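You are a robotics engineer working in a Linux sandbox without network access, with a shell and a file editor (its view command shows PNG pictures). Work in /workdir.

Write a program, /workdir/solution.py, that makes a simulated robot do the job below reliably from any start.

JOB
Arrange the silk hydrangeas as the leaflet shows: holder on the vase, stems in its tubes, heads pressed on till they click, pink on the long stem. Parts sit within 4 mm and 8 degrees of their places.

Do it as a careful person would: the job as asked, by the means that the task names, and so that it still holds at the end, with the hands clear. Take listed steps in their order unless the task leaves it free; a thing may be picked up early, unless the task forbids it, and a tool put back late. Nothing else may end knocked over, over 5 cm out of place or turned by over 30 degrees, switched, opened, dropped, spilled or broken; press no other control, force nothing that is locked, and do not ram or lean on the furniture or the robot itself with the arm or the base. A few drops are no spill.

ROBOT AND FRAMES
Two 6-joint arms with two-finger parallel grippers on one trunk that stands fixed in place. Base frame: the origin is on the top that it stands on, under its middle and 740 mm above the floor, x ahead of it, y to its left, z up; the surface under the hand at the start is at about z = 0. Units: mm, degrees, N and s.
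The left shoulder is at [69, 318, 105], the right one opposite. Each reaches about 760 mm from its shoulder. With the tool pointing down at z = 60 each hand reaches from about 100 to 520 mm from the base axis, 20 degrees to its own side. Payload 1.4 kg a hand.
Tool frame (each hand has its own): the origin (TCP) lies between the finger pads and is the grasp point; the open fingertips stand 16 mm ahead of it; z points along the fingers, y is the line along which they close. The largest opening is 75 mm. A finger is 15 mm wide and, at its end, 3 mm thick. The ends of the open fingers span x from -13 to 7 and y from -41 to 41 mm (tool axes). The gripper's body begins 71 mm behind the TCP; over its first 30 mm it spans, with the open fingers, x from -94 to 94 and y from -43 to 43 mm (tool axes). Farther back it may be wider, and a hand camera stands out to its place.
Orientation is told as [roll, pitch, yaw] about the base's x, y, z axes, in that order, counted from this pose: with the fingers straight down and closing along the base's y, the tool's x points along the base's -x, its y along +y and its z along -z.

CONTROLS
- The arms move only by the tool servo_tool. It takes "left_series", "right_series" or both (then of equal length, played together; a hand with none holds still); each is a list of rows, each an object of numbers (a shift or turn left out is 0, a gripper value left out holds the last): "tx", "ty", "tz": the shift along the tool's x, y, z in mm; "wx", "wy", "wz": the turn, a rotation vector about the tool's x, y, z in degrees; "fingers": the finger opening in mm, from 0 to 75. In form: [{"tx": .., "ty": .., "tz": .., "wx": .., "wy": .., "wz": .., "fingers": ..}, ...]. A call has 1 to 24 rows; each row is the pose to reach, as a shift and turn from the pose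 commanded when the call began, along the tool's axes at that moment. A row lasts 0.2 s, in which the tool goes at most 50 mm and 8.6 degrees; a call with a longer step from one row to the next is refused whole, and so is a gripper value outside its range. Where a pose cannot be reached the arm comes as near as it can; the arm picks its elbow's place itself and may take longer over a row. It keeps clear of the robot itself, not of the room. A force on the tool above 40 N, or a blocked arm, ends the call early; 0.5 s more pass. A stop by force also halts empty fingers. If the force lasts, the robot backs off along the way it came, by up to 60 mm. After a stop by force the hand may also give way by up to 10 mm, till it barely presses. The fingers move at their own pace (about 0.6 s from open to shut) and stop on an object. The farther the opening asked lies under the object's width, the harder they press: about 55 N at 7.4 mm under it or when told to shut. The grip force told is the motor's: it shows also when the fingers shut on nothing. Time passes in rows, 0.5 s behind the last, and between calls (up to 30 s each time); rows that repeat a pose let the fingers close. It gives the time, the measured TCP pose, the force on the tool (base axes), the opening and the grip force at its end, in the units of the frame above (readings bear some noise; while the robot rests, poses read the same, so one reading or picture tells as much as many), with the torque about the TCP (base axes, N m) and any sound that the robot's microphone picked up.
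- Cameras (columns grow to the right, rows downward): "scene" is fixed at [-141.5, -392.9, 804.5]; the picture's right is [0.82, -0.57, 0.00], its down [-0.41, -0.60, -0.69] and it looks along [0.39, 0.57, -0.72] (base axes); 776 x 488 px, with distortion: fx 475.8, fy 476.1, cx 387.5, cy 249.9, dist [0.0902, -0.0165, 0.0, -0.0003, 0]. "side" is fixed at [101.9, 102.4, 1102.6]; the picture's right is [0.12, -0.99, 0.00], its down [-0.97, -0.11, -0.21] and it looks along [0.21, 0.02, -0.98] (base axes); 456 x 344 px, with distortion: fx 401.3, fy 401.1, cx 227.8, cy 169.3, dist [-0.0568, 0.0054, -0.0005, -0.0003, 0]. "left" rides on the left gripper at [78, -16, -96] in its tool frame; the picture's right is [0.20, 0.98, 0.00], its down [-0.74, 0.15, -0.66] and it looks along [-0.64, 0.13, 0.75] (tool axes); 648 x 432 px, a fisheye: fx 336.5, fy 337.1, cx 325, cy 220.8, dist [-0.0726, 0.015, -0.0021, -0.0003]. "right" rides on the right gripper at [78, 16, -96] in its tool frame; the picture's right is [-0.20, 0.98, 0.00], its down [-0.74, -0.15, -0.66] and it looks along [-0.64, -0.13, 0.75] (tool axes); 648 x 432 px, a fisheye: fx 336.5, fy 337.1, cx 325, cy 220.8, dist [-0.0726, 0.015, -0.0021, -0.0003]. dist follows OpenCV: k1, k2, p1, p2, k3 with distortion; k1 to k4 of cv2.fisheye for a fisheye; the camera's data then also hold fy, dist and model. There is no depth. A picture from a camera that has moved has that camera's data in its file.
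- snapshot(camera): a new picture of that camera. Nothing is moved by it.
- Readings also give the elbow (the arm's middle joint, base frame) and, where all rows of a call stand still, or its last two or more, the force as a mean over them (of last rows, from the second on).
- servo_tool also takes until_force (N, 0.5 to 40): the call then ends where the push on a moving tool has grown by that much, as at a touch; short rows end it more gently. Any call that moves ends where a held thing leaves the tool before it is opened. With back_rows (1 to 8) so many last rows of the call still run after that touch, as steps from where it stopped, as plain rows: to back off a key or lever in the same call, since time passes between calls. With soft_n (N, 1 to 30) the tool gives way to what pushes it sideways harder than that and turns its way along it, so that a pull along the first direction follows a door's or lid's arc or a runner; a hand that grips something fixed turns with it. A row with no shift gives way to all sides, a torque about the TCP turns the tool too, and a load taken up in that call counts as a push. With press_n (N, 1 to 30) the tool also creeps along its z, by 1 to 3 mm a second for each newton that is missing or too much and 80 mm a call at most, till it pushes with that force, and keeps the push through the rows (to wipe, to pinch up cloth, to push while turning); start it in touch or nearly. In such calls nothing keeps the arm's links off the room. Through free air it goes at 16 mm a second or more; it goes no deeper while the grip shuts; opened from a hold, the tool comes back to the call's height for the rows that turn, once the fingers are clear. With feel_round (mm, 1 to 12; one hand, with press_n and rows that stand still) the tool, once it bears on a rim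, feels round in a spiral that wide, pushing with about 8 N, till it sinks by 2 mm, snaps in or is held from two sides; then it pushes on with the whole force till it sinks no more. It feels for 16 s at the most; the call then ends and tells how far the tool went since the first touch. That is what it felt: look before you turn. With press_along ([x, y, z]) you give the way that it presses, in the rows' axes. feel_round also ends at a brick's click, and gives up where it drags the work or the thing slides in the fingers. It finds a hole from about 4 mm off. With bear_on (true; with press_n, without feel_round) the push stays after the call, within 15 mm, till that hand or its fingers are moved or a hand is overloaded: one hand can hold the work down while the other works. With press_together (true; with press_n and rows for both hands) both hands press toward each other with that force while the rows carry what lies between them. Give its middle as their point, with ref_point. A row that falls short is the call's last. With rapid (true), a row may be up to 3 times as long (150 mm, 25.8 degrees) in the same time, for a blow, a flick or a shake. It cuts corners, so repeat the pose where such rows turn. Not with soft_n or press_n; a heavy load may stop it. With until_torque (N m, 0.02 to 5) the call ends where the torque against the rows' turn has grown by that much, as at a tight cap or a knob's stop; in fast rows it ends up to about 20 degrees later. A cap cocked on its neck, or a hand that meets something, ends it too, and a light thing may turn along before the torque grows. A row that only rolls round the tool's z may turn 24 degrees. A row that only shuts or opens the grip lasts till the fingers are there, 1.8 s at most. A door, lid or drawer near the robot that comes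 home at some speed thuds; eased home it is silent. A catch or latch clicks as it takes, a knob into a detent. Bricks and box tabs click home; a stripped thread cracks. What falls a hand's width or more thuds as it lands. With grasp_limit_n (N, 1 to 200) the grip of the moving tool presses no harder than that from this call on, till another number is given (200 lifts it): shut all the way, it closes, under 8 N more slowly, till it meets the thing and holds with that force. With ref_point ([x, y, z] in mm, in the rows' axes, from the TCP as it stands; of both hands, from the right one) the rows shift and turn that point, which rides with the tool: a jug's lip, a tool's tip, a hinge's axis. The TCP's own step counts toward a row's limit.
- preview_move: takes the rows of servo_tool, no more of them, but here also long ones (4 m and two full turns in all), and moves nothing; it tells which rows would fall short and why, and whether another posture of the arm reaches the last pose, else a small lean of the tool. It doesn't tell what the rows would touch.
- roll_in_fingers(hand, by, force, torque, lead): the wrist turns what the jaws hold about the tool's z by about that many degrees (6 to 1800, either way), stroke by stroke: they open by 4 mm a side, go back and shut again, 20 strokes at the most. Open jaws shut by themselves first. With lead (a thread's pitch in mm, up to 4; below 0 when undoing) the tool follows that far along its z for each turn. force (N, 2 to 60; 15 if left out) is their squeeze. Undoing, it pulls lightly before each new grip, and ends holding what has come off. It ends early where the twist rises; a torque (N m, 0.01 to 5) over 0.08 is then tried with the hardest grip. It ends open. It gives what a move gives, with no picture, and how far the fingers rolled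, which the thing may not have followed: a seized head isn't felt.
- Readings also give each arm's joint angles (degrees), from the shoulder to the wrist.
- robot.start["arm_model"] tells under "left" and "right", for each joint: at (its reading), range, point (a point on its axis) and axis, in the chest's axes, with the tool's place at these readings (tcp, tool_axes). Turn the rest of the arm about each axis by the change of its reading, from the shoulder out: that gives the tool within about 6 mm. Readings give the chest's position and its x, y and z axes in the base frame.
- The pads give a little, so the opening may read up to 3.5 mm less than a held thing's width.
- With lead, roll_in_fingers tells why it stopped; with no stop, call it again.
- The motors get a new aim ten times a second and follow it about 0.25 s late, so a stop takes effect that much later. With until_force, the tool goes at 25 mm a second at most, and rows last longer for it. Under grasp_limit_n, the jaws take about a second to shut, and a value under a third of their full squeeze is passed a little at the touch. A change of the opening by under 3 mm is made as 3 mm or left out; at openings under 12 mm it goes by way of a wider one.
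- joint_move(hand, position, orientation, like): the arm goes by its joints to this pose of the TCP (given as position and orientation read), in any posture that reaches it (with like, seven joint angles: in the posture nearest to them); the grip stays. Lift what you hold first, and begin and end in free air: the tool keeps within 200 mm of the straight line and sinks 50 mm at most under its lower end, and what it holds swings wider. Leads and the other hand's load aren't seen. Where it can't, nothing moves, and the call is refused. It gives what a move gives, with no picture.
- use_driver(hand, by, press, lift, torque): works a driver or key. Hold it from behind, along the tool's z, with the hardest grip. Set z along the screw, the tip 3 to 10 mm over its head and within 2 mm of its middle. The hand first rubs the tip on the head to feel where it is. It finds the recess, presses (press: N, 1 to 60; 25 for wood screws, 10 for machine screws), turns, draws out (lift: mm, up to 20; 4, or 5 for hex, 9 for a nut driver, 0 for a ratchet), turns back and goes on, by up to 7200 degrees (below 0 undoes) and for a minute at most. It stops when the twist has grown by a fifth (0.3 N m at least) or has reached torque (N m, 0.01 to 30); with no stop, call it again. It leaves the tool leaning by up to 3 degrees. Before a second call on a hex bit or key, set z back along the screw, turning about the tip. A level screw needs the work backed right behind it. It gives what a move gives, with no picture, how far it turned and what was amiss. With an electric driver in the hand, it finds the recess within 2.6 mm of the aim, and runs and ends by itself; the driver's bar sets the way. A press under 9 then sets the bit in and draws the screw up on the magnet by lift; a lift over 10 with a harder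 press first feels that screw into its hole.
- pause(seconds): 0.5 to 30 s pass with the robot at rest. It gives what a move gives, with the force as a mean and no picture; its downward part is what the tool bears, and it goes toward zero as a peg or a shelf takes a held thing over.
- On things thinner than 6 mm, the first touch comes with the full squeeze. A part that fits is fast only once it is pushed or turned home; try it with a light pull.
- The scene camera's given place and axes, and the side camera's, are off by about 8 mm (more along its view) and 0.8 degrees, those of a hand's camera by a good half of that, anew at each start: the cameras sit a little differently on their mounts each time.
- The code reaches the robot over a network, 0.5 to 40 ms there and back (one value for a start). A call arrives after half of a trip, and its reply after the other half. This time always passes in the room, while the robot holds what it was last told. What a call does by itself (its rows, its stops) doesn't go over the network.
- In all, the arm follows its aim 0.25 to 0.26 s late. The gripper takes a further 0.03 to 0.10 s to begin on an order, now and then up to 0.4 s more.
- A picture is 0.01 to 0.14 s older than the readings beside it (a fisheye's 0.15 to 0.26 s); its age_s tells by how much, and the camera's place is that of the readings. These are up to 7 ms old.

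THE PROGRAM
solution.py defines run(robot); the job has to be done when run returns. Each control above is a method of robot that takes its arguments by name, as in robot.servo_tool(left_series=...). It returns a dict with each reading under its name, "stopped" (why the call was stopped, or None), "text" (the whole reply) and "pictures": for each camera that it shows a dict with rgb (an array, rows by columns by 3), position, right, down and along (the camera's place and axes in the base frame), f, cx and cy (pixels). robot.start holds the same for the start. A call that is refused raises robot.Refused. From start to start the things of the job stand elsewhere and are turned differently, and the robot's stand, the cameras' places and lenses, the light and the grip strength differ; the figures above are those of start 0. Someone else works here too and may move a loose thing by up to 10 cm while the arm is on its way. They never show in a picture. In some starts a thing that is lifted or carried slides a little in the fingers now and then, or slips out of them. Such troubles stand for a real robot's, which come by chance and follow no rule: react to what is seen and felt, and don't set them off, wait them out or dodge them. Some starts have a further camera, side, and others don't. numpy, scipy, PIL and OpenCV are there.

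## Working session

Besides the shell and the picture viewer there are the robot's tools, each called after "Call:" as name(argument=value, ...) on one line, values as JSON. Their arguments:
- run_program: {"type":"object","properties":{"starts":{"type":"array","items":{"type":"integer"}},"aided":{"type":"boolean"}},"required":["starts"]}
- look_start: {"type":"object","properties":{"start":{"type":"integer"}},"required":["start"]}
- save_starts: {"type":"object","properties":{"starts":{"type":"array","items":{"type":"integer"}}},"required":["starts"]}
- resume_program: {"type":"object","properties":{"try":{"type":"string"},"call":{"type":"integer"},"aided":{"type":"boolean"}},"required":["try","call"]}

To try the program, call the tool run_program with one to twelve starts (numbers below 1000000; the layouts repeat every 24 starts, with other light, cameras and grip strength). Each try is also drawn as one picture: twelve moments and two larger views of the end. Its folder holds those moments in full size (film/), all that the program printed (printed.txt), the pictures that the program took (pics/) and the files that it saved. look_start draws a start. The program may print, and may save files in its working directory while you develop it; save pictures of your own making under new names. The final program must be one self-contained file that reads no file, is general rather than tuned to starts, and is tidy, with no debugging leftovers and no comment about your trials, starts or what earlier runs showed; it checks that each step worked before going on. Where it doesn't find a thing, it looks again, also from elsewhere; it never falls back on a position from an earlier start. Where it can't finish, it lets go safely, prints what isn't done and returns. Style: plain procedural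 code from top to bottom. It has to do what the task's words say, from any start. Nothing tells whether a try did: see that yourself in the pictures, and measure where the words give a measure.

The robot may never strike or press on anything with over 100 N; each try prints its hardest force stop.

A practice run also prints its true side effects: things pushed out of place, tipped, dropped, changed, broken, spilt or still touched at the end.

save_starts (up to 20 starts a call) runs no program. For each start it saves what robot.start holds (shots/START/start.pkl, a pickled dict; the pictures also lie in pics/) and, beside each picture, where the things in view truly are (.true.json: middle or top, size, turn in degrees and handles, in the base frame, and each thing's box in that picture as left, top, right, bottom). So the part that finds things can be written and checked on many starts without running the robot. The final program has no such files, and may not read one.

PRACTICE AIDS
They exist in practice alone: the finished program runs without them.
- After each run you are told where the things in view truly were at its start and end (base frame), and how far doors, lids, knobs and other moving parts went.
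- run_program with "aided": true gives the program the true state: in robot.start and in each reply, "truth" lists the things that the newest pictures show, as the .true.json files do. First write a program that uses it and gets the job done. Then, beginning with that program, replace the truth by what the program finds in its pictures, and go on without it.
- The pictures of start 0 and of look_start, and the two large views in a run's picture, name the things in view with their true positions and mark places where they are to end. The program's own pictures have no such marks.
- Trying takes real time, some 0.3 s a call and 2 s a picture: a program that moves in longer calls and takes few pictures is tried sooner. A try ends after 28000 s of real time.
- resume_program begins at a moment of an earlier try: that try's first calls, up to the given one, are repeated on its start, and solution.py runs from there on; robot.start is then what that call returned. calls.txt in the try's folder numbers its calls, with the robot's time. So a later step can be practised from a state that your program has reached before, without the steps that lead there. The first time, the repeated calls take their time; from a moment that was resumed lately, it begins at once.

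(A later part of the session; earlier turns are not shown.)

```bash
cd /workdir; cat src/46_find.py src/60_survey.py
```

```text
# ---------------------------------------------------------------- finding a part by its colour

MAP = np.stack(np.meshgrid(np.arange(0, 740, 2.0), np.arange(-760, 800, 2.0), [0.0]), -1)[:, :, 0]


def smooth(view):
    return cv2.GaussianBlur(view.rgb.astype(np.float32), (0, 0), 0.7)


def colour_depths(view):
    """For each colour, how many pixels deep each pixel lies in a patch of it; below 0 outside."""
    if not hasattr(view, "depths"):
        red, green, blue = np.moveaxis(np.log(smooth(view) + 6), -1, 0)
        red, blue = red - green, blue - green
        tint, warmth = 0.84 * red + 0.54 * blue, 0.54 * red - 0.84 * blue  # wood and greys have no tint
        tint -= np.median(tint[view.clear & (abs(tint) < 0.12)])
        grain = cv2.GaussianBlur(abs(green - cv2.GaussianBlur(green, (0, 0), 2.5)), (0, 0), 3)
        masks = [(tint < -0.11) & (red < 0.14 - 0.6 * tint), (tint < -0.085) & (red > 0.08), tint > 0.14,
                 (abs(tint) < 0.11) & (warmth < 0.27) & (green > 3.9) & (grain > 0.018),
                 (abs(tint) < 0.12) & (warmth > 0.19)]
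        depths = []
        for mask, largest_hole in zip(masks, (100, 1000, 2000, 1500, 250)):
            holes = ndimage.label(~mask)[0]
            mask = (mask | (np.bincount(holes.ravel()) < largest_hole)[holes]).astype(np.uint8)
            inside, outside = (cv2.distanceTransform(m, cv2.DIST_L2, 5) for m in (mask, 1 - mask))
            depths.append(np.clip(inside - outside + 0.5 - mask, -200, 200).astype(np.float16))
        view.depths = np.stack(depths, -1)
    return view.depths


def in_the_way(part, view):
    """Balls for the other arm and the other parts at the time of a picture."""
    state = view.states[other(view.arm).name]
    balls = np.vstack([arm_balls(other(view.arm), state.joints, state.width), MAST_BALLS]
                      + [balls_of(p, view) for p in known_parts() if p is not part])
    balls[balls[:, 3] == LEAF, 3] = 6.5  # a leaf is thin but broad
    return balls


def evidence(part, views):
    """For each picture: the camera as seen from what carries the part, and the colours' depths.

    They are NaN where something else may hide the part or account for the colour.
    """
    found = []
    for view in views:
        taken, balls = (~view.clear).astype(np.uint8), in_the_way(part, view)
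        ways = balls[:, :3] - view.camera[:3, 3]
        balls, ways = balls[angle(ways, view.camera[:3, 2]) < 70], ways[angle(ways, view.camera[:3, 2]) < 70]
        for pixel, size in zip(project(view, balls[:, :3]), view.focal[0] * balls[:, 3] / norm(ways, axis=1)):
            cv2.circle(taken, pixel.round().astype(int).tolist(), int(size + 1), 1, -1)
        depths = colour_depths(view).copy()
        depths[taken > 0] = np.nan
        found.append(Record(camera=inv(carrier_of(part, view)) @ view.camera, lens=view.lens,
                            focal=view.focal, centre=view.centre, depths=depths))
    return found


def agreement(kind, balls, colours, pictures, slack):
    """How well sets of balls lie within their colours: near 1 if all do, below 0 if many do not."""
    total, seen = 0, 0
    for picture in pictures:
        scale = norm(balls[..., :3] - picture.camera[:3, 3], axis=-1) / picture.focal[0]
        depths = pick(picture.depths, project(picture, balls[..., :3]))
        depth = depths[..., np.arange(len(colours)), colours] * scale
        miss = np.maximum(balls[..., 3] - depth, depth - kind.bulk).clip(0) / (slack + scale)
        covered = (colours != kind.colour) & (depths[..., kind.colour] > 0)
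        weight = (np.isfinite(depth) & ~covered) / (0.4 + scale) ** 2
        total, seen = total + np.nan_to_num(2 / (1 + miss ** 2) - 1) * weight, seen + weight
    scores = total / (seen + 0.5)
    return np.minimum(scores, 4 * scores).mean(-1)


def best_pose(kind, poses, pictures, reach):
    """Breeds poses for a kind, in steps that shrink from reach. Returns the best and its score."""
    core = shift(*kind.core[:3])
    for size in np.geomspace(reach, 0.3, 16):
        scores = agreement(kind, carry_balls(poses, kind.balls), kind.colours, pictures, 0.7 + size)
        order = np.argsort(-scores)[:16]
        best, score = poses[order[0]], scores[order[0]]
        steps = dice.standard_t(3, (12, len(order), 6)) * (dice.random((12, len(order), 6)) < 0.5)
        steps *= size * np.linspace(0, 1, 12)[:, None, None] * kind.freedom
        poses = (poses[order] @ core @ from_step(steps) @ inv(core)).reshape(-1, 4, 4)
    return best, score


def on_table(points, inset=0):
    inside = pick(world.table, (points[..., :2] - MAP[0, 0, :2]) / 2) > inset
    return inside & (leaflet_gaps(np.insert(points, 3, inset, -1)) > 8)


def search(part, views, place=None):
    """Looks for a loose part near a place, or else all over the table. Sets its pose and returns the score."""
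    kind, points = part.kind, []
    pictures, core = evidence(part, views), shift(*kind.core[:3])
    for picture in pictures:
        pixels = np.argwhere(picture.depths[..., kind.colour] > 0.4 * kind.core[3])[:, ::-1]
        ways = rays(picture, dice.permutation(pixels)[:3000]) @ picture.camera[:3, :3].T
        ways = ways[ways[:, 2] < -0.1]
        drops = dice.uniform(0, 80, len(ways)) - picture.camera[2, 3]
        points.append(picture.camera[:3, 3] + ways * (drops / ways[:, 2])[:, None])
    points = np.insert(np.vstack(points), 3, kind.core[3], 1)
    taken = np.array([(*core_of(p), 15 - kind.core[3]) for p in known_parts() if p is not part]).reshape(-1, 4)
    points = points[on_table(points[:, :3], kind.core[3]) & (gaps(points, taken) > 0)]
    if place is not None:
        points = points[norm(points[:, :2] - place[:2], axis=1) < 170]
    shown = np.array([np.isfinite(pick(p.depths, project(p, points[:, :3]))[:, 0]) for p in pictures])
    trust = np.minimum(shown.sum(0) / min(len(views), 5), 1)
    votes = agreement(kind, points[:, None], kind.colours[:1], pictures, 3.0) * trust
    order, best = np.argsort(-votes)[:np.sum(votes > 0.15)], -9
    for _ in range(7):
        if len(order) == 0 or best > 0.7:
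            break
        first, near = order[0], norm(points[order] - points[order[0]], axis=1) < 60
        nearest = sorted((p for p, shows in zip(pictures, shown[:, first]) if shows),
                         key=lambda p: norm(p.camera[:3, 3] - points[first, :3]))[:8]
        centres, order = dice.choice(points[order[near][:100], :3], 900), order[~near]
        anchors = inv(core @ shift(z=(kind.colour == GREEN) * dice.uniform(-40, 70, 900)))  # anywhere along a stem
        resting = lifted(spin("z", dice.uniform(0, 360, 900)) @ spin("y", kind.lean), centres) @ anchors
        if kind is VASE:
            resting[:, 2, 3] = VASE_HEIGHT
        found = [best_pose(kind, resting, nearest, 10)]
        if kind is not VASE and found[0][1] < 0.7:
            anyhow = frame(centres, dice.normal(size=(900, 3)), dice.normal(size=(900, 3))) @ anchors
            pose, score = best_pose(kind, anyhow, nearest, 12)
            turned = best_pose(kind, (pose @ core @ spin("x", 180) @ inv(core))[None], nearest, 5)
            found += [(pose, score - 0.03), (turned[0], turned[1] - 0.03)]
        for pose, score in found:
            centre = carry_balls(pose, kind.core[None])
            if score * trust[first] > best and gaps(centre, taken) > 0 and on_table(centre[:, :3], kind.core[3]):
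                part.pose, best = pose, score * trust[first]
    if best > 0:
        straighten(part)
    return best


def level(vase, views):
    """Raises both arms' feet so that the table, on which the vase stands, lies at z = 0."""
    for arm in world.arms:
        arm.home = lifted(arm.home, (VASE_HEIGHT - vase.pose[2, 3]) * UP)
    for view in views:
        develop(view)
    vase.pose[2, 3] = VASE_HEIGHT


def find_leaflet(spots):
    """The leaflet is the sloping plane ahead that holds the most landmarks."""
    spots = spots[(spots[:, 0] > 400) & (spots[:, 0] < 760) & (spots[:, 2] > 15) & (spots[:, 2] < 290)]
    trios = dice.choice(spots, (3000, 3))
    normals = unit(np.cross(trios[:, 1] - trios[:, 0], trios[:, 2] - trios[:, 0]))
    normals *= np.sign(normals[:, 2:])
    inliers = abs(normals @ spots.T - dot(normals, trios[:, 0])[:, None]) < 3
    best = np.argmax(inliers.sum(1) * (angle(normals, heading(180, 34)) < 22))
    face = frame(spots[inliers[best]].mean(0), normals[best], np.cross(UP, normals[best]))
    low, high = np.percentile(carry(inv(face), spots[inliers[best]])[:, 0], [1, 99])
    world.leaflet = Record(pose=face @ shift((low + high) / 2), half_width=420 - (high - low) / 2, top=272)


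def map_table(views):
    """Notes how far each cell lies inside the table's edge, and where the stems' empty sockets stand.

    The sockets are wood on wood, but the holes in their tops show as dark dots.
    """
    lines = [np.ones((1, 15)), np.ones((15, 1)), np.eye(11), np.eye(11)[::-1]]
    tops, covered, darkness, seen = np.array([MAP + z * UP for z in (30, 34, 38)]), 0, 0, 0
    for view in views:
        depths, ways = colour_depths(view), view.camera[:3, 3] - MAP
        pixels, warm = project(view, MAP), np.delete(depths, WHITE, 2).max(2) > 0
        covered += (pick(warm, pixels) - 0.5) * pick(view.clear, pixels) * unit(ways)[..., 2] ** 2
        light = np.log(smooth(view)[..., 0] + 6)
        dots = np.min([cv2.morphologyEx(light, cv2.MORPH_BLACKHAT, line.astype(np.uint8)) for line in lines], 0)
        dots *= cv2.blur(np.float32(depths[..., WOOD] > 0), (15, 15)) > 0.6
        pixels = project(view, tops)
        good = pick(view.clear, pixels) & (norm(ways, axis=-1) < 480) & (unit(ways)[..., 2] > 0.45)
        darkness, seen = darkness + good * pick(cv2.dilate(dots.clip(0, 0.6), np.ones((5, 5))), pixels), seen + good
    patches = ndimage.label(ndimage.binary_opening(covered > 0, iterations=12))[0]
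    table = ndimage.binary_fill_holes(patches == 1 + np.bincount(patches.ravel())[1:].argmax())
    world.table = 2 * ndimage.distance_transform_edt(table)
    votes = ndimage.gaussian_filter(darkness / (seen + 1.5), (0, 1, 1)).max(0) * on_table(MAP)
    for _ in range(3):
        x, y, _ = place = MAP.reshape(-1, 3)[votes.argmax()]
        world.sockets = np.vstack([world.sockets, (x, y, 14, 11), (x, y, 25, 11)])
        votes[norm(MAP - place, axis=-1) < 40] = 0


# ---------------------------------------------------------------- measuring parts by their outlines

def outline(kind, eye):
    """Points on a kind's visible edges, and the edges' directions, all in its own axes."""
    points, along = [], []
    for piece in kind.rods:
        x, y, height = carry(inv(piece.pose), eye[None])[0]
        z, end, turn = piece.marks.T
        grazing = np.arccos(min(piece.radius / np.hypot(x, y), 1))
        shown = (end == 0) | (np.cos(turn) > np.cos(grazing)) | (end * (height - z) > 0)
        if piece.hollow:
            shown = end * (height - z) > 0.15 * np.hypot(x, y)
        outward = heading(np.degrees(np.arctan2(y, x) + np.where(end == 0, turn * grazing, turn)))
        radius = piece.radius + piece.flare * (z[:, None] - piece.low)
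        points.append(carry(piece.pose, radius * outward + z[:, None] * UP)[shown])
        along.append(np.where(end[:, None] == 0, UP, np.cross(UP, outward))[shown] @ piece.pose[:3, :3].T)
    for z, radius in kind.domes:
        facing = frame(z * UP, eye - z * UP, radius * UP)
        points.append(carry(facing, abs(radius) * heading([-45, -15, 15, 45])))
        along.append(heading([45, 75, 105, 135]) @ facing[:3, :3].T)
    return np.vstack(points), np.vstack(along)


def hidden(points, eye, rods, balls):
    """Whether a rod (with its pose) or a ball stands between each point and the eye."""
    ways, length = unit(eye - points), norm(eye - points, axis=1)
    offsets, size = balls[:, None, :3] - points, balls[:, 3:]
    ahead = dot(offsets, ways)
    covered = ((ahead > size) & (ahead < length - size) & (dot(offsets, offsets) - ahead ** 2 < size ** 2)).any(0)
    for piece, pose in rods:
        start, way = carry(inv(pose), points), ways @ pose[:3, :3] + 1e-9
        a, b = dot(way[:, :2], way[:, :2]), dot(start[:, :2], way[:, :2])
        root = np.sqrt(np.maximum(b ** 2 - a * (dot(start[:, :2], start[:, :2]) - (piece.radius - 0.3) ** 2), 0))
        ends = (np.array([[piece.low + 0.3], [piece.high - 0.3]]) - start[:, 2]) / way[:, 2]
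        covered |= np.minimum((root - b) / a, ends.max(0)) > np.maximum((-root - b) / a, ends.min(0)).clip(0)
    return covered


def find_edges(part, view, offset, span):
    """For the part's visible outline: how far off, up to span pixels, the picture's edges lie, and the slopes
    of that distance by the part's pose and by the picture's offset. NaN where there is no edge."""
    pose, eye = pose_of(part, view), view.camera[:3, 3]
    points, along = outline(part.kind, carry(inv(pose), eye[None])[0])
    pixels = project(view, carry(pose, points))
    rods = [(piece, pose_of(p, view) @ piece.pose) for p in known_parts() for piece in p.kind.rods
            if not piece.hollow and (p.kind is not VASE or p is not part)]
    balls = np.vstack([in_the_way(part, view), carry_balls(pose, part.kind.balls)])
    shown = pick(view.clear, pixels) & ~hidden(carry(pose, points), eye, rods, balls - [0, 0, 0, 1])
    points, along, pixels = points[shown], along[shown], pixels[shown]
    if not shown.any():
        return np.zeros(0), np.zeros((0, 8))
    slopes = (project(view, carry(pose, points + 0.01 * np.eye(3)[:, None])) - pixels) / 0.01
    tangent = unit(np.einsum("inj,ni->nj", slopes, along))
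    normal = tangent[:, ::-1] * [1, -1]
    steps = np.arange(-span - 1, span + 1.01, 0.25)
    line = (pixels + offset)[:, None] + steps[:, None] * normal[:, None]
    lines = np.vstack([line + k * tangent[:, None] for k in (-1, 0, 1)]).astype(np.float32)
    profile = cv2.remap(smooth(view), lines, None, cv2.INTER_LINEAR).reshape(3, len(line), -1, 3).mean(0)
    contrast = norm(profile[:, 6:] - profile[:, :-6], axis=2)
    before, middle, after = contrast[:, :-2], contrast[:, 1:-1], contrast[:, 2:]
    where = steps[4:-4] + 0.125 * (after - before) / np.maximum(2 * middle - before - after, 1e-6)
    appeal = np.sqrt(middle) * np.exp(-0.5 * (steps[4:-4] / span) ** 2)
    appeal *= (middle >= np.maximum(before, after)) & (middle > 5)
    misses = np.where(appeal.any(1), where[np.arange(len(where)), appeal.argmax(1)], np.nan)
    gradient = np.einsum("inj,nj->ni", slopes, normal)
    return misses, np.c_[gradient, np.radians(np.cross(points - part.kind.core[:3], gradient)), normal]


def measure(parts, views, spread=2.0):
    """Fits the parts' poses to the edges in the pictures; each may move by about the spread, and each
    picture may be off a little for all of them alike. Notes on each part what share of its outline fits."""
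    count = 6 * len(parts)
    spreads = [np.repeat([spread, 1e-3 if upright(part) else 1.5 * spread], 3) for part in parts]
    stiffness = np.concatenate(spreads + [np.full(2 * len(views), 0.8)]) ** -2.0
    moved = np.zeros(len(stiffness))
    for span in (8, 5, 3.5, 2.5, 2, 1.5):
        misses, rows, owners = [], [], []
        for i, part in enumerate(parts):
            for k, view in enumerate(views):
                slots = np.r_[6 * i:6 * i + 6, count + 2 * k, count + 2 * k + 1]
                miss, slopes = find_edges(part, view, moved[slots[6:]], span)
                misses, owners = misses + [miss], owners + [i] * len(miss)
                rows.append(slopes @ np.eye(len(moved))[slots])
        misses, rows, step = np.nan_to_num(np.concatenate(misses), nan=99), np.vstack(rows), 0 * moved
        for _ in range(6):
            weights = (1 + ((misses - rows @ step) / (0.5 * span)) ** 2) ** -2 / (0.35 * span) ** 2
            normal = (rows.T * weights) @ rows + np.diag(stiffness)
            step = np.linalg.solve(normal, rows.T @ (weights * misses) - stiffness * moved)
        moved += step
        for i, part in enumerate(parts):
            core = shift(*part.kind.core[:3])
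            part.pose = part.pose @ core @ from_step(step[6 * i:6 * i + 6]) @ inv(core)
    fitting = abs(misses - rows @ step) < 0.8
    for i, part in enumerate(parts):
        part.fit = fitting[np.equal(owners, i)].sum() / (owners.count(i) + 5)


def coverage(part, pictures):
    """The share of a part's visible balls that lie on their colour."""
    balls, colours = carry_balls(part.pose, part.kind.balls), part.kind.colours
    depths = np.array([pick(p.depths, project(p, balls[:, :3]))[np.arange(len(balls)), colours] for p in pictures])
    return np.sum(depths > -2) / (np.isfinite(depths).sum() + 2)


def confirm(part, views, reach=5.0):
    """Whether the pictures show the part about where it is thought to be; if so, it is measured.

    Its outline is fitted both from there and from where its colours lie, and the better fit counts.
    """
    kind, before, pictures, options = part.kind, part.pose, evidence(part, views), []
    for part.pose in [before, best_pose(kind, before[None], pictures, reach)[0]]:
        straighten(part)
        measure([part], views)
        turns = np.arange(-15, 16) * (kind.colour == GREEN)  # only the leaves tell a stem's turn
        scores = agreement(kind, carry_balls(part.pose @ spin("z", turns), kind.balls), kind.colours, pictures, 2.0)
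        turn = np.average(turns, weights=np.exp(150 * (scores - scores.max())))
        options.append((part.fit + 0.3 * scores.max(), part.fit, part.pose @ spin("z", turn)))
    _, part.fit, part.pose = max(options, key=lambda option: option[0])
    found = coverage(part, pictures) > 0.6 and (part.fit > 0.42 or is_head(kind))
    part.pose, part.views = part.pose if found else before, views
    return found


def showing(point, views, count=10):
    """The nearest pictures that have a point in view."""
    views = [view for view in views if pick(view.clear, project(view, point))]
    return sorted(views, key=lambda view: norm(view.camera[:3, 3] - point))[:count]


# ---------------------------------------------------------------- the first look round

ROUND = np.array([  # postures of the left arm that cover its side of the table and work every joint
    (30, 25, 65, 65, -25, -100), (65, 0, 110, 65, 45, -105), (45, -30, 115, 80, 10, 35), (70, -5, 90, 80, 0, 80),
    (55, 20, 65, 80, 5, 85), (35, 30, 55, 50, 15, 70), (50, -5, 120, 15, 35, 85), (-20, -5, 120, 20, 40, 100),
    (-35, -30, 95, 80, 5, 70), (-60, -20, 125, 75, -40, 75), (-60, -15, 135, 0, -30, 55), (-40, 25, 55, 80, 5, -50),
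    (-20, 15, 55, 80, -20, -30), (-45, 0, 115, 20, -45, -85), (-60, -25, 100, 70, -10, -85),
    (-50, -20, 130, 30, 20, -95), REST])


def set_up(robot):
    """Until the table has been seen, the hands stay high and well short of where a leaflet may stand."""
    world.robot, world.arms = robot, [new_arm("left"), new_arm("right")]
    world.parts, world.sockets = [], np.zeros((0, 4))
    world.leaflet = Record(pose=frame([435, 0, 0], heading(180, 34), [0, -1, 0]), half_width=999, top=300)
    take_readings(robot.start)


def look_round():
    for arm in world.arms:
        sweep(arm, [np.r_[arm.q[0], REST[1:]]])
        hold(arm, 1, fingers=0)
        travel(arm, REST)
        reset_command(arm)
    views = []
    for arm in world.arms:
        for posture in ROUND:
            travel(arm, mirrored(arm, posture))
            views.append(snapshot(arm))
        arm.sample = views[-1]
    return views
```

```bash
cd /workdir; cat src/50_path.py src/65_look.py
```

```text
# ---------------------------------------------------------------- free ways

FLOOR = 10.0  # just over the boards that the parts come on
REST, PARK = np.array([(0.0, -5, 100, 60, 0, 0), (25, -30, 80, 80, 0, 0)])


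def surroundings(arm, skip=(), parked=False):
    """A set of balls for each thing that the arm has to keep off, but for the table and the leaflet.

    The other arm counts where it is and where it is about to go, or else as parked.
    """
    idle = other(arm)
    partner = arm_balls(idle, mirrored(idle, PARK) if parked else true_joints(idle), idle.width)
    things = [partner + [0, 0, 0, 5], idle.claim, MAST_BALLS + [0, 0, 0, 10], world.sockets]
    return things + [balls_of(part) for part in known_parts()
                     if part is not arm.held and not any(part is s for s in skip)]


def floor():
    """The height that the hands keep above; it is greater while a part's place is unknown."""
    return FLOOR if len(known_parts()) == 8 else 112.0


def leaflet_gaps(balls):
    """The leaflet counts as a wedge behind its sloping face."""
    across, _, off = np.moveaxis(carry(inv(world.leaflet.pose), balls[..., :3]), -1, 0)
    outside = np.stack([off, abs(across) - world.leaflet.half_width, balls[..., 2] - world.leaflet.top], -1)
    return norm(np.maximum(outside, 0), axis=-1) + np.minimum(outside.max(-1), 0) - balls[..., 3]


def clearances(arm, q, width, around, lowest, load=None):
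    """At each posture, the free distances from the floor, the leaflet and the arm's own trunk, and from each thing
    around for the trunk, the rest of the arm and the load. Fingertips may come 10 mm nearer to the floor."""
    balls = arm_balls(arm, q, width)
    limbs, trunk = balls[..., :-TRUNK_COUNT, :], balls[..., -TRUNK_COUNT:, :]
    held = carry_balls(tool_at(arm, q), np.zeros((0, 4)) if load is None else load)
    moving = np.concatenate([limbs, held], -2)
    hand = np.concatenate([limbs[..., :-len(WRIST_BALLS) - len(FORE_BALLS), :], held], -2)
    height = moving[..., 2] - moving[..., 3] - lowest
    height[..., :10] += 10
    free = [height, leaflet_gaps(moving), gaps(hand, trunk) - 8]
    for thing in around:
        free += [gaps(trunk, thing) + 30, gaps(limbs, thing), gaps(held, thing)]
    return np.stack([each.min(-1, initial=999) for each in free], -1)


def load_of(arm):
    return None if arm.held is None else carry_balls(arm.held.pose, arm.held.kind.balls)


def find_way(arm, goal, margin=22.0):
    """Corners of a high, free way in joint space; near its ends it may keep as little room as they have."""
    start, around, load = true_joints(arm), surroundings(arm), load_of(arm)
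    weights = np.array([7, 7, 6, 4, 3.5, 2.5])
    ends = clearances(arm, np.array([start, goal]), arm.width, around, floor(), load) - 2
    heights, best, found = tool_at(arm, np.array([start, goal]))[:, 2, 3] - 12, None, 0
    for attempt in range(900):
        shares = np.sort(dice.uniform(0, 1, min(attempt, 1 + attempt % 2)))[:, None]
        reach = min(0.15 + attempt / 150, 1) * np.array([20, 25, 25, 35, 25, 30])
        vias = start + shares * (goal - start) + reach * (dice.normal(size=(len(shares), 6)) - [0, .6, 0, .3, 0, 0])
        corners = np.vstack([start, np.clip(vias, LOWEST + 4, HIGHEST - 4), goal])
        along = np.r_[0, np.cumsum(norm(np.diff(corners, axis=0) * weights, axis=1) + 1e-6)]
        if best is not None and along[-1] > best[0]:
            found += 0.1
        else:
            for spacing in (90, 12):
                marks = np.linspace(0, along[-1], int(along[-1] / spacing) + 3)
                way = np.stack([np.interp(marks, along, column) for column in corners.T], 1)
                gone = np.c_[marks, along[-1] - marks]
                if (np.any(tool_at(arm, way)[:, 2, 3] < (heights + 0.25 * gone).min(1).clip(0, 140))
                        or np.any(clearances(arm, way, arm.width, around, floor(), load)
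                                  < (ends + 0.08 * gone[..., None]).min(1).clip(None, margin))):
                    break
            else:
                best, found = (along[-1], corners[1:]), found + (1 if attempt else 9)
        if found >= 3:
            break


def follow(arm, way, settle=4):
    sweep(arm, way, 32.0 if arm.held is None else 24.0, settle)


def travel(arm, goal, settle=4):
    way = None if np.isnan(goal).any() else find_way(arm, goal)
    if way is None:
        raise Setback(f"the {arm.name} arm has no free way")
    follow(arm, way, settle)


def mirrored(arm, q):
    return q * [arm.side, 1, 1, 1, arm.side, arm.side]


def park(arm):
    if abs(true_joints(arm) - mirrored(arm, PARK)).max() > 4:
        travel(arm, mirrored(arm, PARK), settle=0)
    if arm.adrift:
        reset_command(arm)


def make_room(arm, postures):
    """Keeps the other arm off some postures of this one. Returns whether it could stay where it is."""
    idle, claim = other(arm), arm_balls(arm, postures, arm.width + 20).reshape(-1, 4)
    stays = gaps(arm_balls(idle, true_joints(idle), idle.width), claim).min() > 17
    if not stays:
        park(idle)
    arm.claim = claim
    return stays


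# ---------------------------------------------------------------- fine moves

JOINT_SETS = np.arange(1, 64)[:, None] >> np.arange(6) & 1
FIRMEST = 27  # newtons


def errors_and_slopes(arm, grip, goal):
    """How far a frame that rides with the tool is off its goal, and how each joint changes that."""
    errors = to_step(inv(goal) @ tool_at(arm, true_joints(arm) + 0.01 * np.eye(7, 6, -1)) @ grip)
    return errors[0], (errors[1:] - errors[0]) / 0.01


def nudge(arm, grip, goal, weights):
    """One step against friction. As each joint lands a little off, only those that are worth it move."""
    errors, slopes = (weights * x for x in errors_and_slopes(arm, grip, goal))
    options = JOINT_SETS[:, :, None] * slopes
    moves = -np.linalg.solve(options @ options.swapaxes(1, 2) + 0.08 * np.eye(6), options @ errors[:, None])[..., 0]
    left = errors + moves @ slopes
    move = moves[np.argmin(dot(left, left) + JOINT_SETS @ (0.12 ** 2 * dot(slopes, slopes)))]
    way, start, q = np.sign(move), arm.q, true_joints(arm) + move
    slot = (way > 0).astype(int), np.arange(6)
    lag = arm.droop + np.where(way == 0, 0.7 * (arm.sent - start - arm.droop), arm.lag[slot])
    motors = np.where(way == 0, start, q - misreading(arm.calibration, q, way))
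    shares = np.linspace(0, 1, 2 + int(abs(move).max()))[:, None]
    send(arm, np.clip(np.vstack([start + shares * (motors - start), motors]) + lag, LOWEST, HIGHEST))
    short = abs(way) * (motors - arm.q)
    arm.lag[slot] = np.clip(arm.lag[slot] + 0.2 * short.clip(-0.3, 0.3), LAG[slot] - 0.4, LAG[slot] + 0.4)
    arm.droop = np.clip(arm.droop + 0.7 * (short - short.clip(-0.25, 0.25)), -1.5, 1.5)


def creep(arm, grip, goal, pace=10.0, within=1.2):
    """Brings a frame that rides with the tool straight to its goal, minding the way across its z the most.

    Returns how far it has stayed off.
    """
    start = tool_of(arm) @ grip
    whole, weights = to_step(inv(start) @ goal), np.array([1, 1, 0.45, 0.5, 0.5, 0.25])
    count = int(max(norm(whole[:3]), 2 * norm(whole[3:])) / pace) + 1
    for k in range(1, count + 1):
        stage = start @ from_step(whole * k / count)
        for _ in range(5):
            nudge(arm, grip, stage, weights)
            off = to_step(inv(stage) @ tool_of(arm) @ grip)
            if norm(off * weights) < (within if k == count else within + 0.2 * pace):
                break
        else:
            if norm(off[:3]) > 3:
                break
    return to_step(inv(goal) @ tool_of(arm) @ grip)


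def press(arm, point, direction):
    """Gives ever firmer pushes at a point of the tool, until one is heard to click.

    The joints give unequally, so each is led by its share of the load, and what strays aside is taken back.
    """
    line = frame(carry(tool_of(arm), point[None])[0], direction, heading(0))
    grip, base, lead = inv(tool_of(arm)) @ line, arm.q, lead_for(arm.q, point, direction)
    slopes, resting = errors_and_slopes(arm, grip, line)[1], 0
    make_room(arm, true_joints(arm) + np.outer([0, 0.5, 1], FIRMEST * lead))
    for force in range(3, FIRMEST + 1, 3):
        before, resting = resting, min(force, 9)
        loads = np.r_[before:force:1.5, force, force, force:resting:-3, resting]
        send(arm, np.clip(base + loads[:, None] * lead, LOWEST, HIGHEST))
        off = to_step(inv(line) @ tool_of(arm) @ grip)
        if arm.held.clicked or norm(off[:2]) > 8 or off[2] > 9 + 0.5 * force:
            break
        base = base - np.linalg.solve(slopes.T, off * [0.5, 0.5, 0, 0.3, 0.3, 0.3])
    send(arm, np.linspace(arm.sent, arm.q, 6)[1:])


# ---------------------------------------------------------------- taking a closer look

def viewpoints(arm, points, axis, eyes, nearest):
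    """Postures and their costs, best first, from which a hand with shut fingers sees the points well:
    from near, across the axis, and from another side than the given eyes do."""
    count, middle = 3000, points.mean(0)
    ways = heading(dice.uniform(0, 360, count), dice.uniform(0, 75, count))
    ranges = nearest * dice.uniform(1, 1.7, count) ** 2
    cameras = (frame(middle + ways * ranges[:, None], -ways, dice.normal(size=(count, 3)))
               @ spin("x", dice.uniform(-22, 0, count)) @ spin("y", dice.uniform(-25, 25, count)))
    q = joints_for(arm, cameras @ inv(arm.mount @ from_step(arm.calibration[3])))
    pixels = project(arm.sample, carry(arm.sample.camera @ inv(cameras), points))
    good = (leeway(arm, q) > 5) & pick(cv2.erode(np.uint8(arm.sample.clear), np.ones((41, 41))), pixels).all(1)
    q, ways, ranges, cameras = q[good], ways[good], ranges[good], cameras[good]
    known = 0.1 * np.eye(3) + sum((np.eye(3) - np.outer(unit(eye - middle), unit(eye - middle)))
                                  * (200 / norm(eye - middle)) ** 2 for eye in eyes)
    blur = inv(known + (np.eye(3) - ways[:, :, None] * ways[:, None]) * (200 / ranges[:, None, None]) ** 2)
    costs = np.sqrt(np.trace(blur, axis1=1, axis2=2)) + ranges / 200 + 2 * (ways @ axis) ** 4
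    costs += abs(q - true_joints(arm)).max(1) / 250
    around = surroundings(arm)
    best = np.argsort(costs)[:300]
    costs[best] += 3 * np.mean([hidden(cameras[best, :3, 3], point, [], np.vstack(around)) for point in points], 0)
    best = best[clearances(arm, q[best], 0, around, floor()).min(1) > 24]
    return sorted(((costs[k], arm, q[k]) for k in best), key=lambda option: option[0])


def look(arms, points, axis=np.zeros(3), views=(), nearest=140):
    """Takes a picture of the points that adds the most to the given ones, with one of the arms."""
    eyes = [view.camera[:3, 3] for view in views]
    options = [option for arm in arms for option in viewpoints(arm, points, axis, eyes, nearest)[:4]]
    for _, arm, q in sorted(options, key=lambda option: option[0]):
        if arm.width > 2:
            hold(arm, 1, fingers=0)
        way = find_way(arm, q)
        if way is not None:
            follow(arm, way)
            return snapshot(arm)
    raise Setback("no hand gets a clear view")


def free_arms():
    return [arm for arm in world.arms if arm.held is None]


def look_at(part, count=2):
    """New pictures of a part, from different sides."""
    kind, pose, views = part.kind, pose_of(part), []
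    points = carry(pose, kind.sights)
    for _ in range(count):
        views.append(look(free_arms(), points, pose[:3, 2] * (0.3 if kind is VASE else 1), views, 160))
    return views


def lose(part):
    """Notes that a part is no longer where it was thought to be."""
    part.place = core_of(part)
    if part.arm is not None:
        part.arm.held = None
    part.pose = part.arm = None


def locate(part):
    """Looks at a loose part. If it is not where it was, looks round there, and then all over the table."""
    views = [] if part.pose is None else look_at(part)
    if views and confirm(part, views):
        return
    if views:
        lose(part)
    cells = MAP[::10, ::10].reshape(-1, 3)
    cells = dice.permutation(cells[on_table(cells, 60) & (cells[:, 0] > 150) & (cells[:, 0] < 560)])
    distances, seen = 0 if part.place is None else norm(cells - part.place * [1, 1, 0], axis=1), np.zeros(len(cells))
    for attempt in range(10):
        spot = cells[np.argmin(seen + distances / 250)]
        seen += norm(cells - spot, axis=1) < 140
        for _ in range(2):
            views = views[-7:] + [look(free_arms(), spot + ring(6, 80, 20, 0)[:, :3], views=views[-1:], nearest=250)]
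        if search(part, views, part.place if attempt < 3 else None) > 0.25 and confirm(part, look_at(part)):
            return
        part.pose = None
    raise Setback(f"the {part.kind.name} is not to be seen")


def locate_vase():
    """Once the holder is on the vase, the two and all that is in them can only have been moved as one."""
    vase, holder = world.parts[:2]
    if not holder.done:
        return locate(vase)
    if confirm(holder, look_at(holder), 8):
        return
    posy = [(part, inv(vase.pose) @ part.pose) for part in world.parts if part.done or part is vase]
    whole = Record(balls=np.vstack([carry_balls(pose, part.kind.balls) for part, pose in posy]), core=VASE.core,
                   colours=np.concatenate([part.kind.colours for part, _ in posy]), colour=PURPLE, bulk=VASE.bulk,
                   freedom=(1, 1, 0, 0, 0, 1))
    views, place = [], vase.pose
    for _ in range(3):
        views.append(look(free_arms(), carry(place, ring(6, 110, 0, 0)[:, :3]), views=views, nearest=280))
    for part, _ in posy:
        part.pose = None
    guesses = place @ from_step(dice.uniform(-1, 1, (600, 6)) * [110, 110, 0, 0, 0, 40])
    found, score = best_pose(whole, guesses, evidence(vase, views), 12)
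    for part, pose in posy:
        part.pose = (found if score > 0.2 else place) @ pose


def take_stock(survey):
    """Calibrates the arms, finds the leaflet, the table and all parts, and tells the stems apart."""
    find_leaflet(calibrate(survey))
    map_table(survey)
    for kind in (VASE, HOLDER, PINK_HEAD, WHITE_HEAD, WHITE_HEAD, SHORT_STEM, SHORT_STEM, SHORT_STEM):
        part = Record(kind=kind, pose=None, place=None, arm=None, clicked=False, done=False)
        world.parts.append(part)
        if search(part, survey) < 0.28:
            part.pose = None
        elif kind is VASE:
            measure([part], showing(part.pose[:3, 3], survey), 3)
            level(part, survey)
    survey.clear()
    for part in world.parts:
        if part.pose is None:
            locate(part)
    stems, lengths = world.parts[-3:], []
    for stem in stems:
        locate(stem)
        top = carry_balls(stem.pose, np.array([(0, 0, z, 3) for z in range(106, 130, 5)]))
        views = [look(free_arms(), top[:, :3], stem.pose[:3, 2], stem.views)] + stem.views
        lengths.append(agreement(LONG_STEM, top, LONG_STEM.colours[:5], evidence(stem, views), 1.5))
    stems[np.argmax(lengths)].kind = LONG_STEM
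```

```bash
cd /workdir; cat src/70_plan.py src/80_handle.py src/90_run.py
```

```text
# ---------------------------------------------------------------- choosing how to hold a part

STAND_OFF, APPROACH = 60.0, 22.0  # of the hand from a part, and of a part from the mouth of its place


def grips(kind, pose, count):
    """Random poses of a kind in the tool's axes, and what speaks against each."""
    roll, lean, twist, aside = dice.uniform(0, 360, count), dice.uniform(-100, 100, count), 0, np.ones(count)
    if is_head(kind):
        held, depth, twist = shift(z=BLOOM), np.zeros(count), dice.uniform(-70, 70, count)
        costs = (twist / 60) ** 2
    elif kind is HOLDER:
        held, depth, costs = dice.choice(TUBES, count) @ shift(z=-9), dice.uniform(2, 8, count), 0
    else:
        along, depth = dice.uniform(58, min(kind.length - 20, 100), count), dice.uniform(3, 10, count)
        held, aside, costs = shift(z=along), dice.uniform(-3, 4, count), (along - 60) / 40
        costs += 1.5 * (lean > -55) * (lean < 25) * (kind.length - along < 50)  # the collar lies between the pads
        level = np.degrees(np.arctan2(pose[2, 1], pose[2, 0])) + 180 * (roll > 180) + dice.normal(0, 5, count)
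        roll = np.where(dice.random(count) < 0.3, level, roll)
    tools = held @ spin("z", roll) @ spin("y", 180 + lean) @ spin("z", twist) @ shift(aside)
    tips = carry_balls(pose @ tools, hand_balls(world.arms[0], kind.opening)[:10])
    sunk = ground_under(kind, pose) - (tips[..., 2] - tips[..., 3]).min(1)
    depth = np.maximum(depth, (sunk - 0.5) / np.maximum(-(pose @ tools)[:, 2, 2], 0.2))
    costs += np.where(depth < 14, ((depth - 4) / 7) ** 2 + ((aside - 1) / 5) ** 2, np.inf)
    return inv(tools @ shift(z=-depth)), costs


def ground_under(kind, pose):
    balls = carry_balls(pose, kind.balls)
    return np.minimum((balls[..., 2] - balls[..., 3]).min(-1), FLOOR)


def seats(part, count):
    """Random poses in which the part sits in its place, and what speaks against each."""
    seat = part.support.pose @ part.seat
    if is_head(part.kind):
        tilts = dice.uniform(0, 5, count) * (dice.random(count) < 0.5)
        turns = spin("z", dice.uniform(0, 360, (2, count)))
        return seat @ turns[0] @ spin("y", tilts) @ turns[1], (tilts / 3) ** 2
    if part.kind is HOLDER:  # one tube leans away from the robot, as in the leaflet
        turns = dice.normal(size=count) * 20
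        seat = frame(seat[:3, 3], seat[:3, 2], heading(0)) @ spin("z", 120 * dice.integers(3, size=count))
        return seat @ spin("z", turns), (turns / 12) ** 2
    anyhow = dice.random(count) < 0.3  # the leaves point outward, or else the stem is turned afterwards
    turns = np.where(anyhow, dice.uniform(-180, 180, count), 0)
    return seat @ spin("z", turns), anyhow * (5 + abs(turns) / 60)


def resting_places(part, count):
    """Random poses just above free spots of the table, in which the part would stay."""
    spots = np.c_[dice.uniform(170, 480, 3000), dice.uniform(-550, 550, 3000), np.full(3000, 30), np.zeros(3000)]
    spots = spots[on_table(spots[:, :3], 70) & (gaps(spots, np.vstack(surroundings(world.arms[0], [part])[2:])) > 65)]
    spots = dice.choice(spots[:, :3], count)
    turns = spin("z", dice.uniform(0, 360, (2, count)))
    poses = turns[0] @ (spin("y", 64) @ turns[1] if is_head(part.kind) else spin("y", part.kind.lean))
    balls = carry_balls(poses, part.kind.balls)
    spots[:, 2] = FLOOR - (balls[..., 2] - balls[..., 3]).min(1)
    spots[:, :2] -= carry(poses, part.kind.core[None, :3])[:, 0, :2]
    return lifted(poses, spots), norm(spots - core_of(part), axis=1) / 300


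def way_out(pose):
    """A part that stands, perhaps in or on another, goes along its axis; one that lies goes straight up."""
    return np.where(pose[..., 2:3, 2] > 0.85, pose[..., :3, 2], UP)


def stations(grip, pose, rise):
    """The tool's poses at a part, drawn back from it, and with the part raised."""
    tool = pose @ inv(grip)
    return np.stack([tool, tool @ shift(z=-STAND_OFF), lifted(tool, rise * way_out(pose))], -3)


def room_at(arm, part, pose, q):
    """The least free distance for taking or leaving a part at a pose, with the arm at its stations."""
    q, around = np.concatenate([q, (q[:, :1] + q[:, 1:2]) / 2], 1), surroundings(arm, [part], parked=True)
    return clearances(arm, q, part.kind.opening, around, ground_under(part.kind, pose)[:, None, None] + 6).min((1, 2))


def room_in_hand(arm, kind, grip):
    """The least free distance between a part and the open hand that comes to take it."""
    own = carry_balls(grip, kind.balls)
    room = np.min([gaps(hand_balls(arm, kind.opening) - [0, 0, back, 0], own).min(-1) for back in (0, 12, 25)], 0)
    fits = gaps(hand_balls(arm, kind.thickness + 9), own).min(-1) > -1
    return np.where(fits & (gaps(hand_balls(arm, 0) - [0, 0, STAND_OFF, 0], own).min(-1) > 6), room + 3, -1)


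def reach(arm, kind, grip, pose):
    """The joint angles at the stations, and their least distance from a limit."""
    q = joints_for(arm, stations(grip, pose, kind.depth + APPROACH))
    return q, leeway(arm, q).min(1)


def choose(part, pose, goals, goal_costs, strict=3.0):
    """The best arm, grip and goal for a part that lies at a pose, or that is held if the pose is None."""
    kind, count, best = part.kind, len(goals), None
    for arm in world.arms if pose is not None else [part.arm]:
        grip, costs, ends = np.broadcast_to(part.pose, goals.shape), goal_costs, [goals]
        if pose is not None:
            grip, costs = grips(kind, pose, count)
            usable = np.flatnonzero((reach(arm, kind, grip, pose)[1] > strict) & (costs < np.inf))
            if len(usable) == 0:
                continue
            picks = dice.choice(usable, count)
            grip, costs, ends = grip[picks], costs[picks] + goal_costs, [goals, np.broadcast_to(pose, goals.shape)]
        q, free = zip(*(reach(arm, kind, grip, end) for end in ends))
        free = np.min(free, 0)
        if is_head(kind):  # a push leads the joints' commands on
            lead = lead_for(q[0][:, 0], grip[:, :3, 3], -goals[:, :3, 2])
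            free, costs = np.minimum(free, leeway(arm, q[0][:, 0] + 18 * lead) + 3), costs + dot(lead, lead) / 2
        costs = costs + 8 / (free.clip(0) + 1) + 0.6 * (grip[:, 0, 3] < 0)
        order = np.argsort(np.where(free > strict, costs, np.inf))[:np.sum(free > strict)]
        order = order[(np.arange(len(order)) < 500) | (dice.random(len(order)) * len(order) < 2000)]
        neighbours = np.vstack(surroundings(arm, [part, part.support], parked=True))
        for batch in (order[k:k + 100] for k in range(0, len(order), 100)):
            if best is not None and costs[batch[0]] + 1.2 > best.cost:
                break
            rooms = [room_at(arm, part, end[batch], joints[batch]) for end, joints in zip(ends, q)]
            rooms.append(gaps(carry_balls(goals[batch], kind.balls), neighbours).min(1))
            rooms += [] if pose is None else [room_in_hand(arm, kind, grip[batch])]
            totals = costs[batch] + sum(np.where(room > 0.6 * strict, 6 / (1 + room.clip(0)), np.inf) for room in rooms)
            if totals.min() < (np.inf if best is None else best.cost):
                k = batch[totals.argmin()]
                best = Record(arm=arm, grip=grip[k], goal=goals[k], cost=totals.min())
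    return best


def stopover(part):
    """A plan to lay the part down so that it can be taken from there to its place."""
    for _ in range(12):
        plan = choose(part, part.pose if part.arm is None else None, *resting_places(part, 1500))
        if plan is not None and choose(part, plan.goal, *seats(part, 8000)) is not None:
            return plan
    raise Setback(f"no grip brings the {part.kind.name} to its place")


# ---------------------------------------------------------------- taking a part and leaving it

def draw_back(arm, opening):
    """Opens the fingers and takes them straight away from what lay between them."""
    part = arm.held
    if part is not None:
        part.pose, part.arm, arm.held = pose_of(part), None, None
    hold(arm, 2, fingers=opening)
    arm.droop = np.zeros(6)
    creep(arm, np.eye(4), tool_of(arm) @ shift(z=-STAND_OFF), 15, 3)


def take(part, plan):
    """Shuts the fingers on a part, after looking once more that it is still there."""
    arm, kind = plan.arm, part.kind
    park(other(arm))
    travel(arm, joints_for(arm, part.pose @ inv(plan.grip) @ shift(z=-STAND_OFF)))
    hold(arm, 2, fingers=kind.opening)
    view = snapshot(arm)
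    if coverage(part, evidence(part, [view])) < 0.5 or not confirm(part, part.views + [view], 1):
        raise Setback(f"the {kind.name} has moved")
    try:
        if norm(creep(arm, np.eye(4), part.pose @ inv(plan.grip))[:3]) < 3:
            hold(arm, 3, fingers=0, grasp_limit_n=kind.squeeze)
        if not 0.45 * kind.thickness < arm.width < 1.2 * kind.thickness + 2:
            raise Setback(f"the fingers missed the {kind.name}")
    except Setback:
        draw_back(arm, kind.opening)
        raise
    if upright(part):  # a head's peg stays behind
        world.sockets = np.vstack([world.sockets, (*part.pose[:2, 3], 22, 8)])
    part.pose, part.arm, arm.held = inv(tool_of(arm)) @ part.pose, arm, part


def slipped(part):
    return part.arm.width < 0.3 * part.kind.thickness


def see_in_hand(part):
    """Looks how a part lies in the fingers; with the other hand as well if it has slid."""
    views = [snapshot(part.arm)]
    if slipped(part) or not (confirm(part, views, 1.5) or confirm(part, views + look_at(part), 12)):
        raise Setback(f"the {part.kind.name} has slipped in the fingers")


def lift(part):
    """Raises a gripped part clear of what it rested on."""
    pose = pose_of(part)
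    creep(part.arm, part.pose, lifted(pose, (part.kind.depth + APPROACH) * way_out(pose)), 6, 2)
    see_in_hand(part)


def lay_down(part, plan):
    arm = part.arm
    park(other(arm))
    travel(arm, joints_for(arm, stations(part.pose, plan.goal, part.kind.depth + APPROACH)[2]))
    see_in_hand(part)
    creep(arm, part.pose, plan.goal)
    draw_back(arm, part.kind.opening)


# ---------------------------------------------------------------- putting a part in its place

def sight(part, watching=False):
    """Measures a part together with its support, from two sides. A hand may be watching already."""
    entry = part.support.pose @ part.seat @ shift(z=part.kind.depth)
    points = carry(entry, np.outer([-20, 0, 15, 40], UP))
    views = [snapshot(other(part.arm))] if watching else []
    while len(views) < 2:
        views.append(look(free_arms(), points, entry[:3, 2], views))
    if part.arm is not None:
        views.append(snapshot(part.arm))
    for each in (part, part.support):
        if not any(confirm(each, views, reach) and each.fit > 0.35 for reach in (1.5 if watching else 4, 12)):
            raise Setback(f"the {each.kind.name} is not where it should be")
    measure([part, part.support], views, 1.5)


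def misfit(part):
    """How far a part is off its place: sideways, lengthways, in tilt and, for a stem, in turn."""
    pose = inv(part.support.pose @ part.seat) @ pose_of(part)
    turn = np.degrees(np.arctan2(pose[1, 0], pose[0, 0])) if part.kind.colour == GREEN else 0
    return np.array([norm(pose[:2, 3]), abs(pose[2, 3]), angle(pose[:3, 2], UP), abs(turn)])


def line_up(part, turn):
    """Brings a held part just over the mouth of its place. Returns the pose that it is to go on to."""
    arm, kind, watching = part.arm, part.kind, False
    for attempt in range(6):
        sight(part, watching)
        goal = part.support.pose @ part.seat @ turn
        if choose(part, None, goal[None], np.zeros(1), 0.5) is None:
            raise Setback(f"the {kind.name} lies badly in the fingers")
        watching = make_room(arm, joints_for(arm, stations(part.pose, goal, kind.depth + APPROACH)))
        off = to_step(inv(goal @ shift(z=kind.depth + 5)) @ pose_of(part))
        left = creep(arm, part.pose, goal @ shift(z=kind.depth + 5), 10, 0.8)
        if norm(off[:2]) < 2 and abs(off[2]) < 4 and norm(off[3:5]) < 3 + attempt and norm(left[:2]) < 1.5:
            return goal
    raise Setback(f"the {kind.name} does not line up")


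def press_on(head):
    """Pushes toward the middle of the vase's foot, so that the vase cannot tip."""
    sight(head)
    if np.any(misfit(head)[:2] > [3.5, 8.5]):
        raise Setback(f"the {head.kind.name} has missed the pin")
    foot = world.parts[0].pose[:3, 3] - VASE_HEIGHT * UP
    press(head.arm, head.pose[:3, 3], unit(foot - pose_of(head)[:3, 3]))
    if not head.clicked:
        raise Setback(f"the {head.kind.name} did not click")


def put_in(part, plan):
    """A head is pressed on. The others are let go just short of their place, and settle into it."""
    arm, kind = part.arm, part.kind
    q = joints_for(arm, stations(part.pose, plan.goal, kind.depth + APPROACH))
    park(other(arm))
    travel(arm, q[2])
    make_room(arm, q)
    above = tool_of(arm)
    try:
        goal = line_up(part, inv(part.support.pose @ part.seat) @ plan.goal)
        left = creep(arm, part.pose, goal @ shift(z=8 if kind.colour == GREEN else 4), 3, 0.9)
        if left[2] > 0.4 * kind.depth:
            raise Setback(f"the {kind.name} does not go in")
        if is_head(kind):
            press_on(part)
    except Setback:
        if not part.clicked:
            creep(arm, part.pose, pose_of(part) @ shift(z=(inv(pose_of(part)) @ above @ part.pose)[2, 3]), 6, 2)
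            raise
    draw_back(arm, kind.opening)


# ---------------------------------------------------------------- the job

def take_breath():
    """Lets both arms come to rest, and notes what is no longer in the fingers."""
    for arm in world.arms:
        arm.claim = np.zeros((0, 4))
        hold(arm)
        if arm.held is not None and slipped(arm.held):
            lose(arm.held)
        if arm.adrift:
            park(arm)


def sits_right(part):
    """Whether a part that should be at its place is seen to be there."""
    if part.arm is not None or part.pose is None or misfit(part)[:2].max() > 20:
        return False
    sight(part)
    return np.all(misfit(part) <= part.kind.limits)


def install(part, support, seat):
    """Works at one part until it is seen to sit in its place."""
    part.support, part.seat, part.done, upset = support, seat, False, False
    for _ in range(9):
        try:
            take_breath()
            if upset:
                locate_vase()
                if part.arm is None:
                    locate(part)
            upset = False
            if sits_right(part):
                part.done = True
                return
            if part.clicked:
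                raise Setback(f"the {part.kind.name} has clicked but is not seen to sit right")
            if part.arm is None:
                locate(part)
                take(part, choose(part, part.pose, *seats(part, 20000)) or stopover(part))
                lift(part)
            plan = choose(part, None, *seats(part, 3000), 2.0)
            if plan is None:
                lay_down(part, stopover(part))
            else:
                put_in(part, plan)
        except Setback as setback:
            print(f"Trying again: {setback}.")
            upset = True
    raise Setback(f"the {part.kind.name} does not get into its place")


def arrange():
    vase, holder, *heads = world.parts[:5]
    stems = sorted(world.parts[5:], key=lambda stem: -stem.kind.length)
    locate_vase()
    install(holder, vase, np.eye(4))
    tubes = TUBES[np.argsort(-(holder.pose @ TUBES)[:, 0, 3])]
    for stem, tube in list(zip(stems, tubes)) * 2:  # a later stem may have brushed an earlier one
        install(stem, holder, tube @ shift(z=-TUBE_DEPTH))
    for head, stem in zip(heads, stems):
        install(head, stem, shift(z=stem.kind.length - PIN))


def clear_hands():
    """Lays down what is still held and draws both arms back."""
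    for arm in world.arms * 2:
        try:
            take_breath()
            plan = arm.held and choose(arm.held, None, *resting_places(arm.held, 5000), 1.0)
            if plan:
                lay_down(arm.held, plan)
            park(arm)
        except Setback as setback:
            print(f"While clearing the hands: {setback}.")


def run(robot):
    set_up(robot)
    try:
        take_stock(look_round())
        arrange()
    except Setback as setback:
        print(f"Giving up: {setback}.")
    clear_hands()
    left = [part.kind.name for part in world.parts[1:] if not part.done] if world.parts else ["all parts"]
    print("Not in place: " + ", ".join(left) + "." if left else "The posy is finished.")
```

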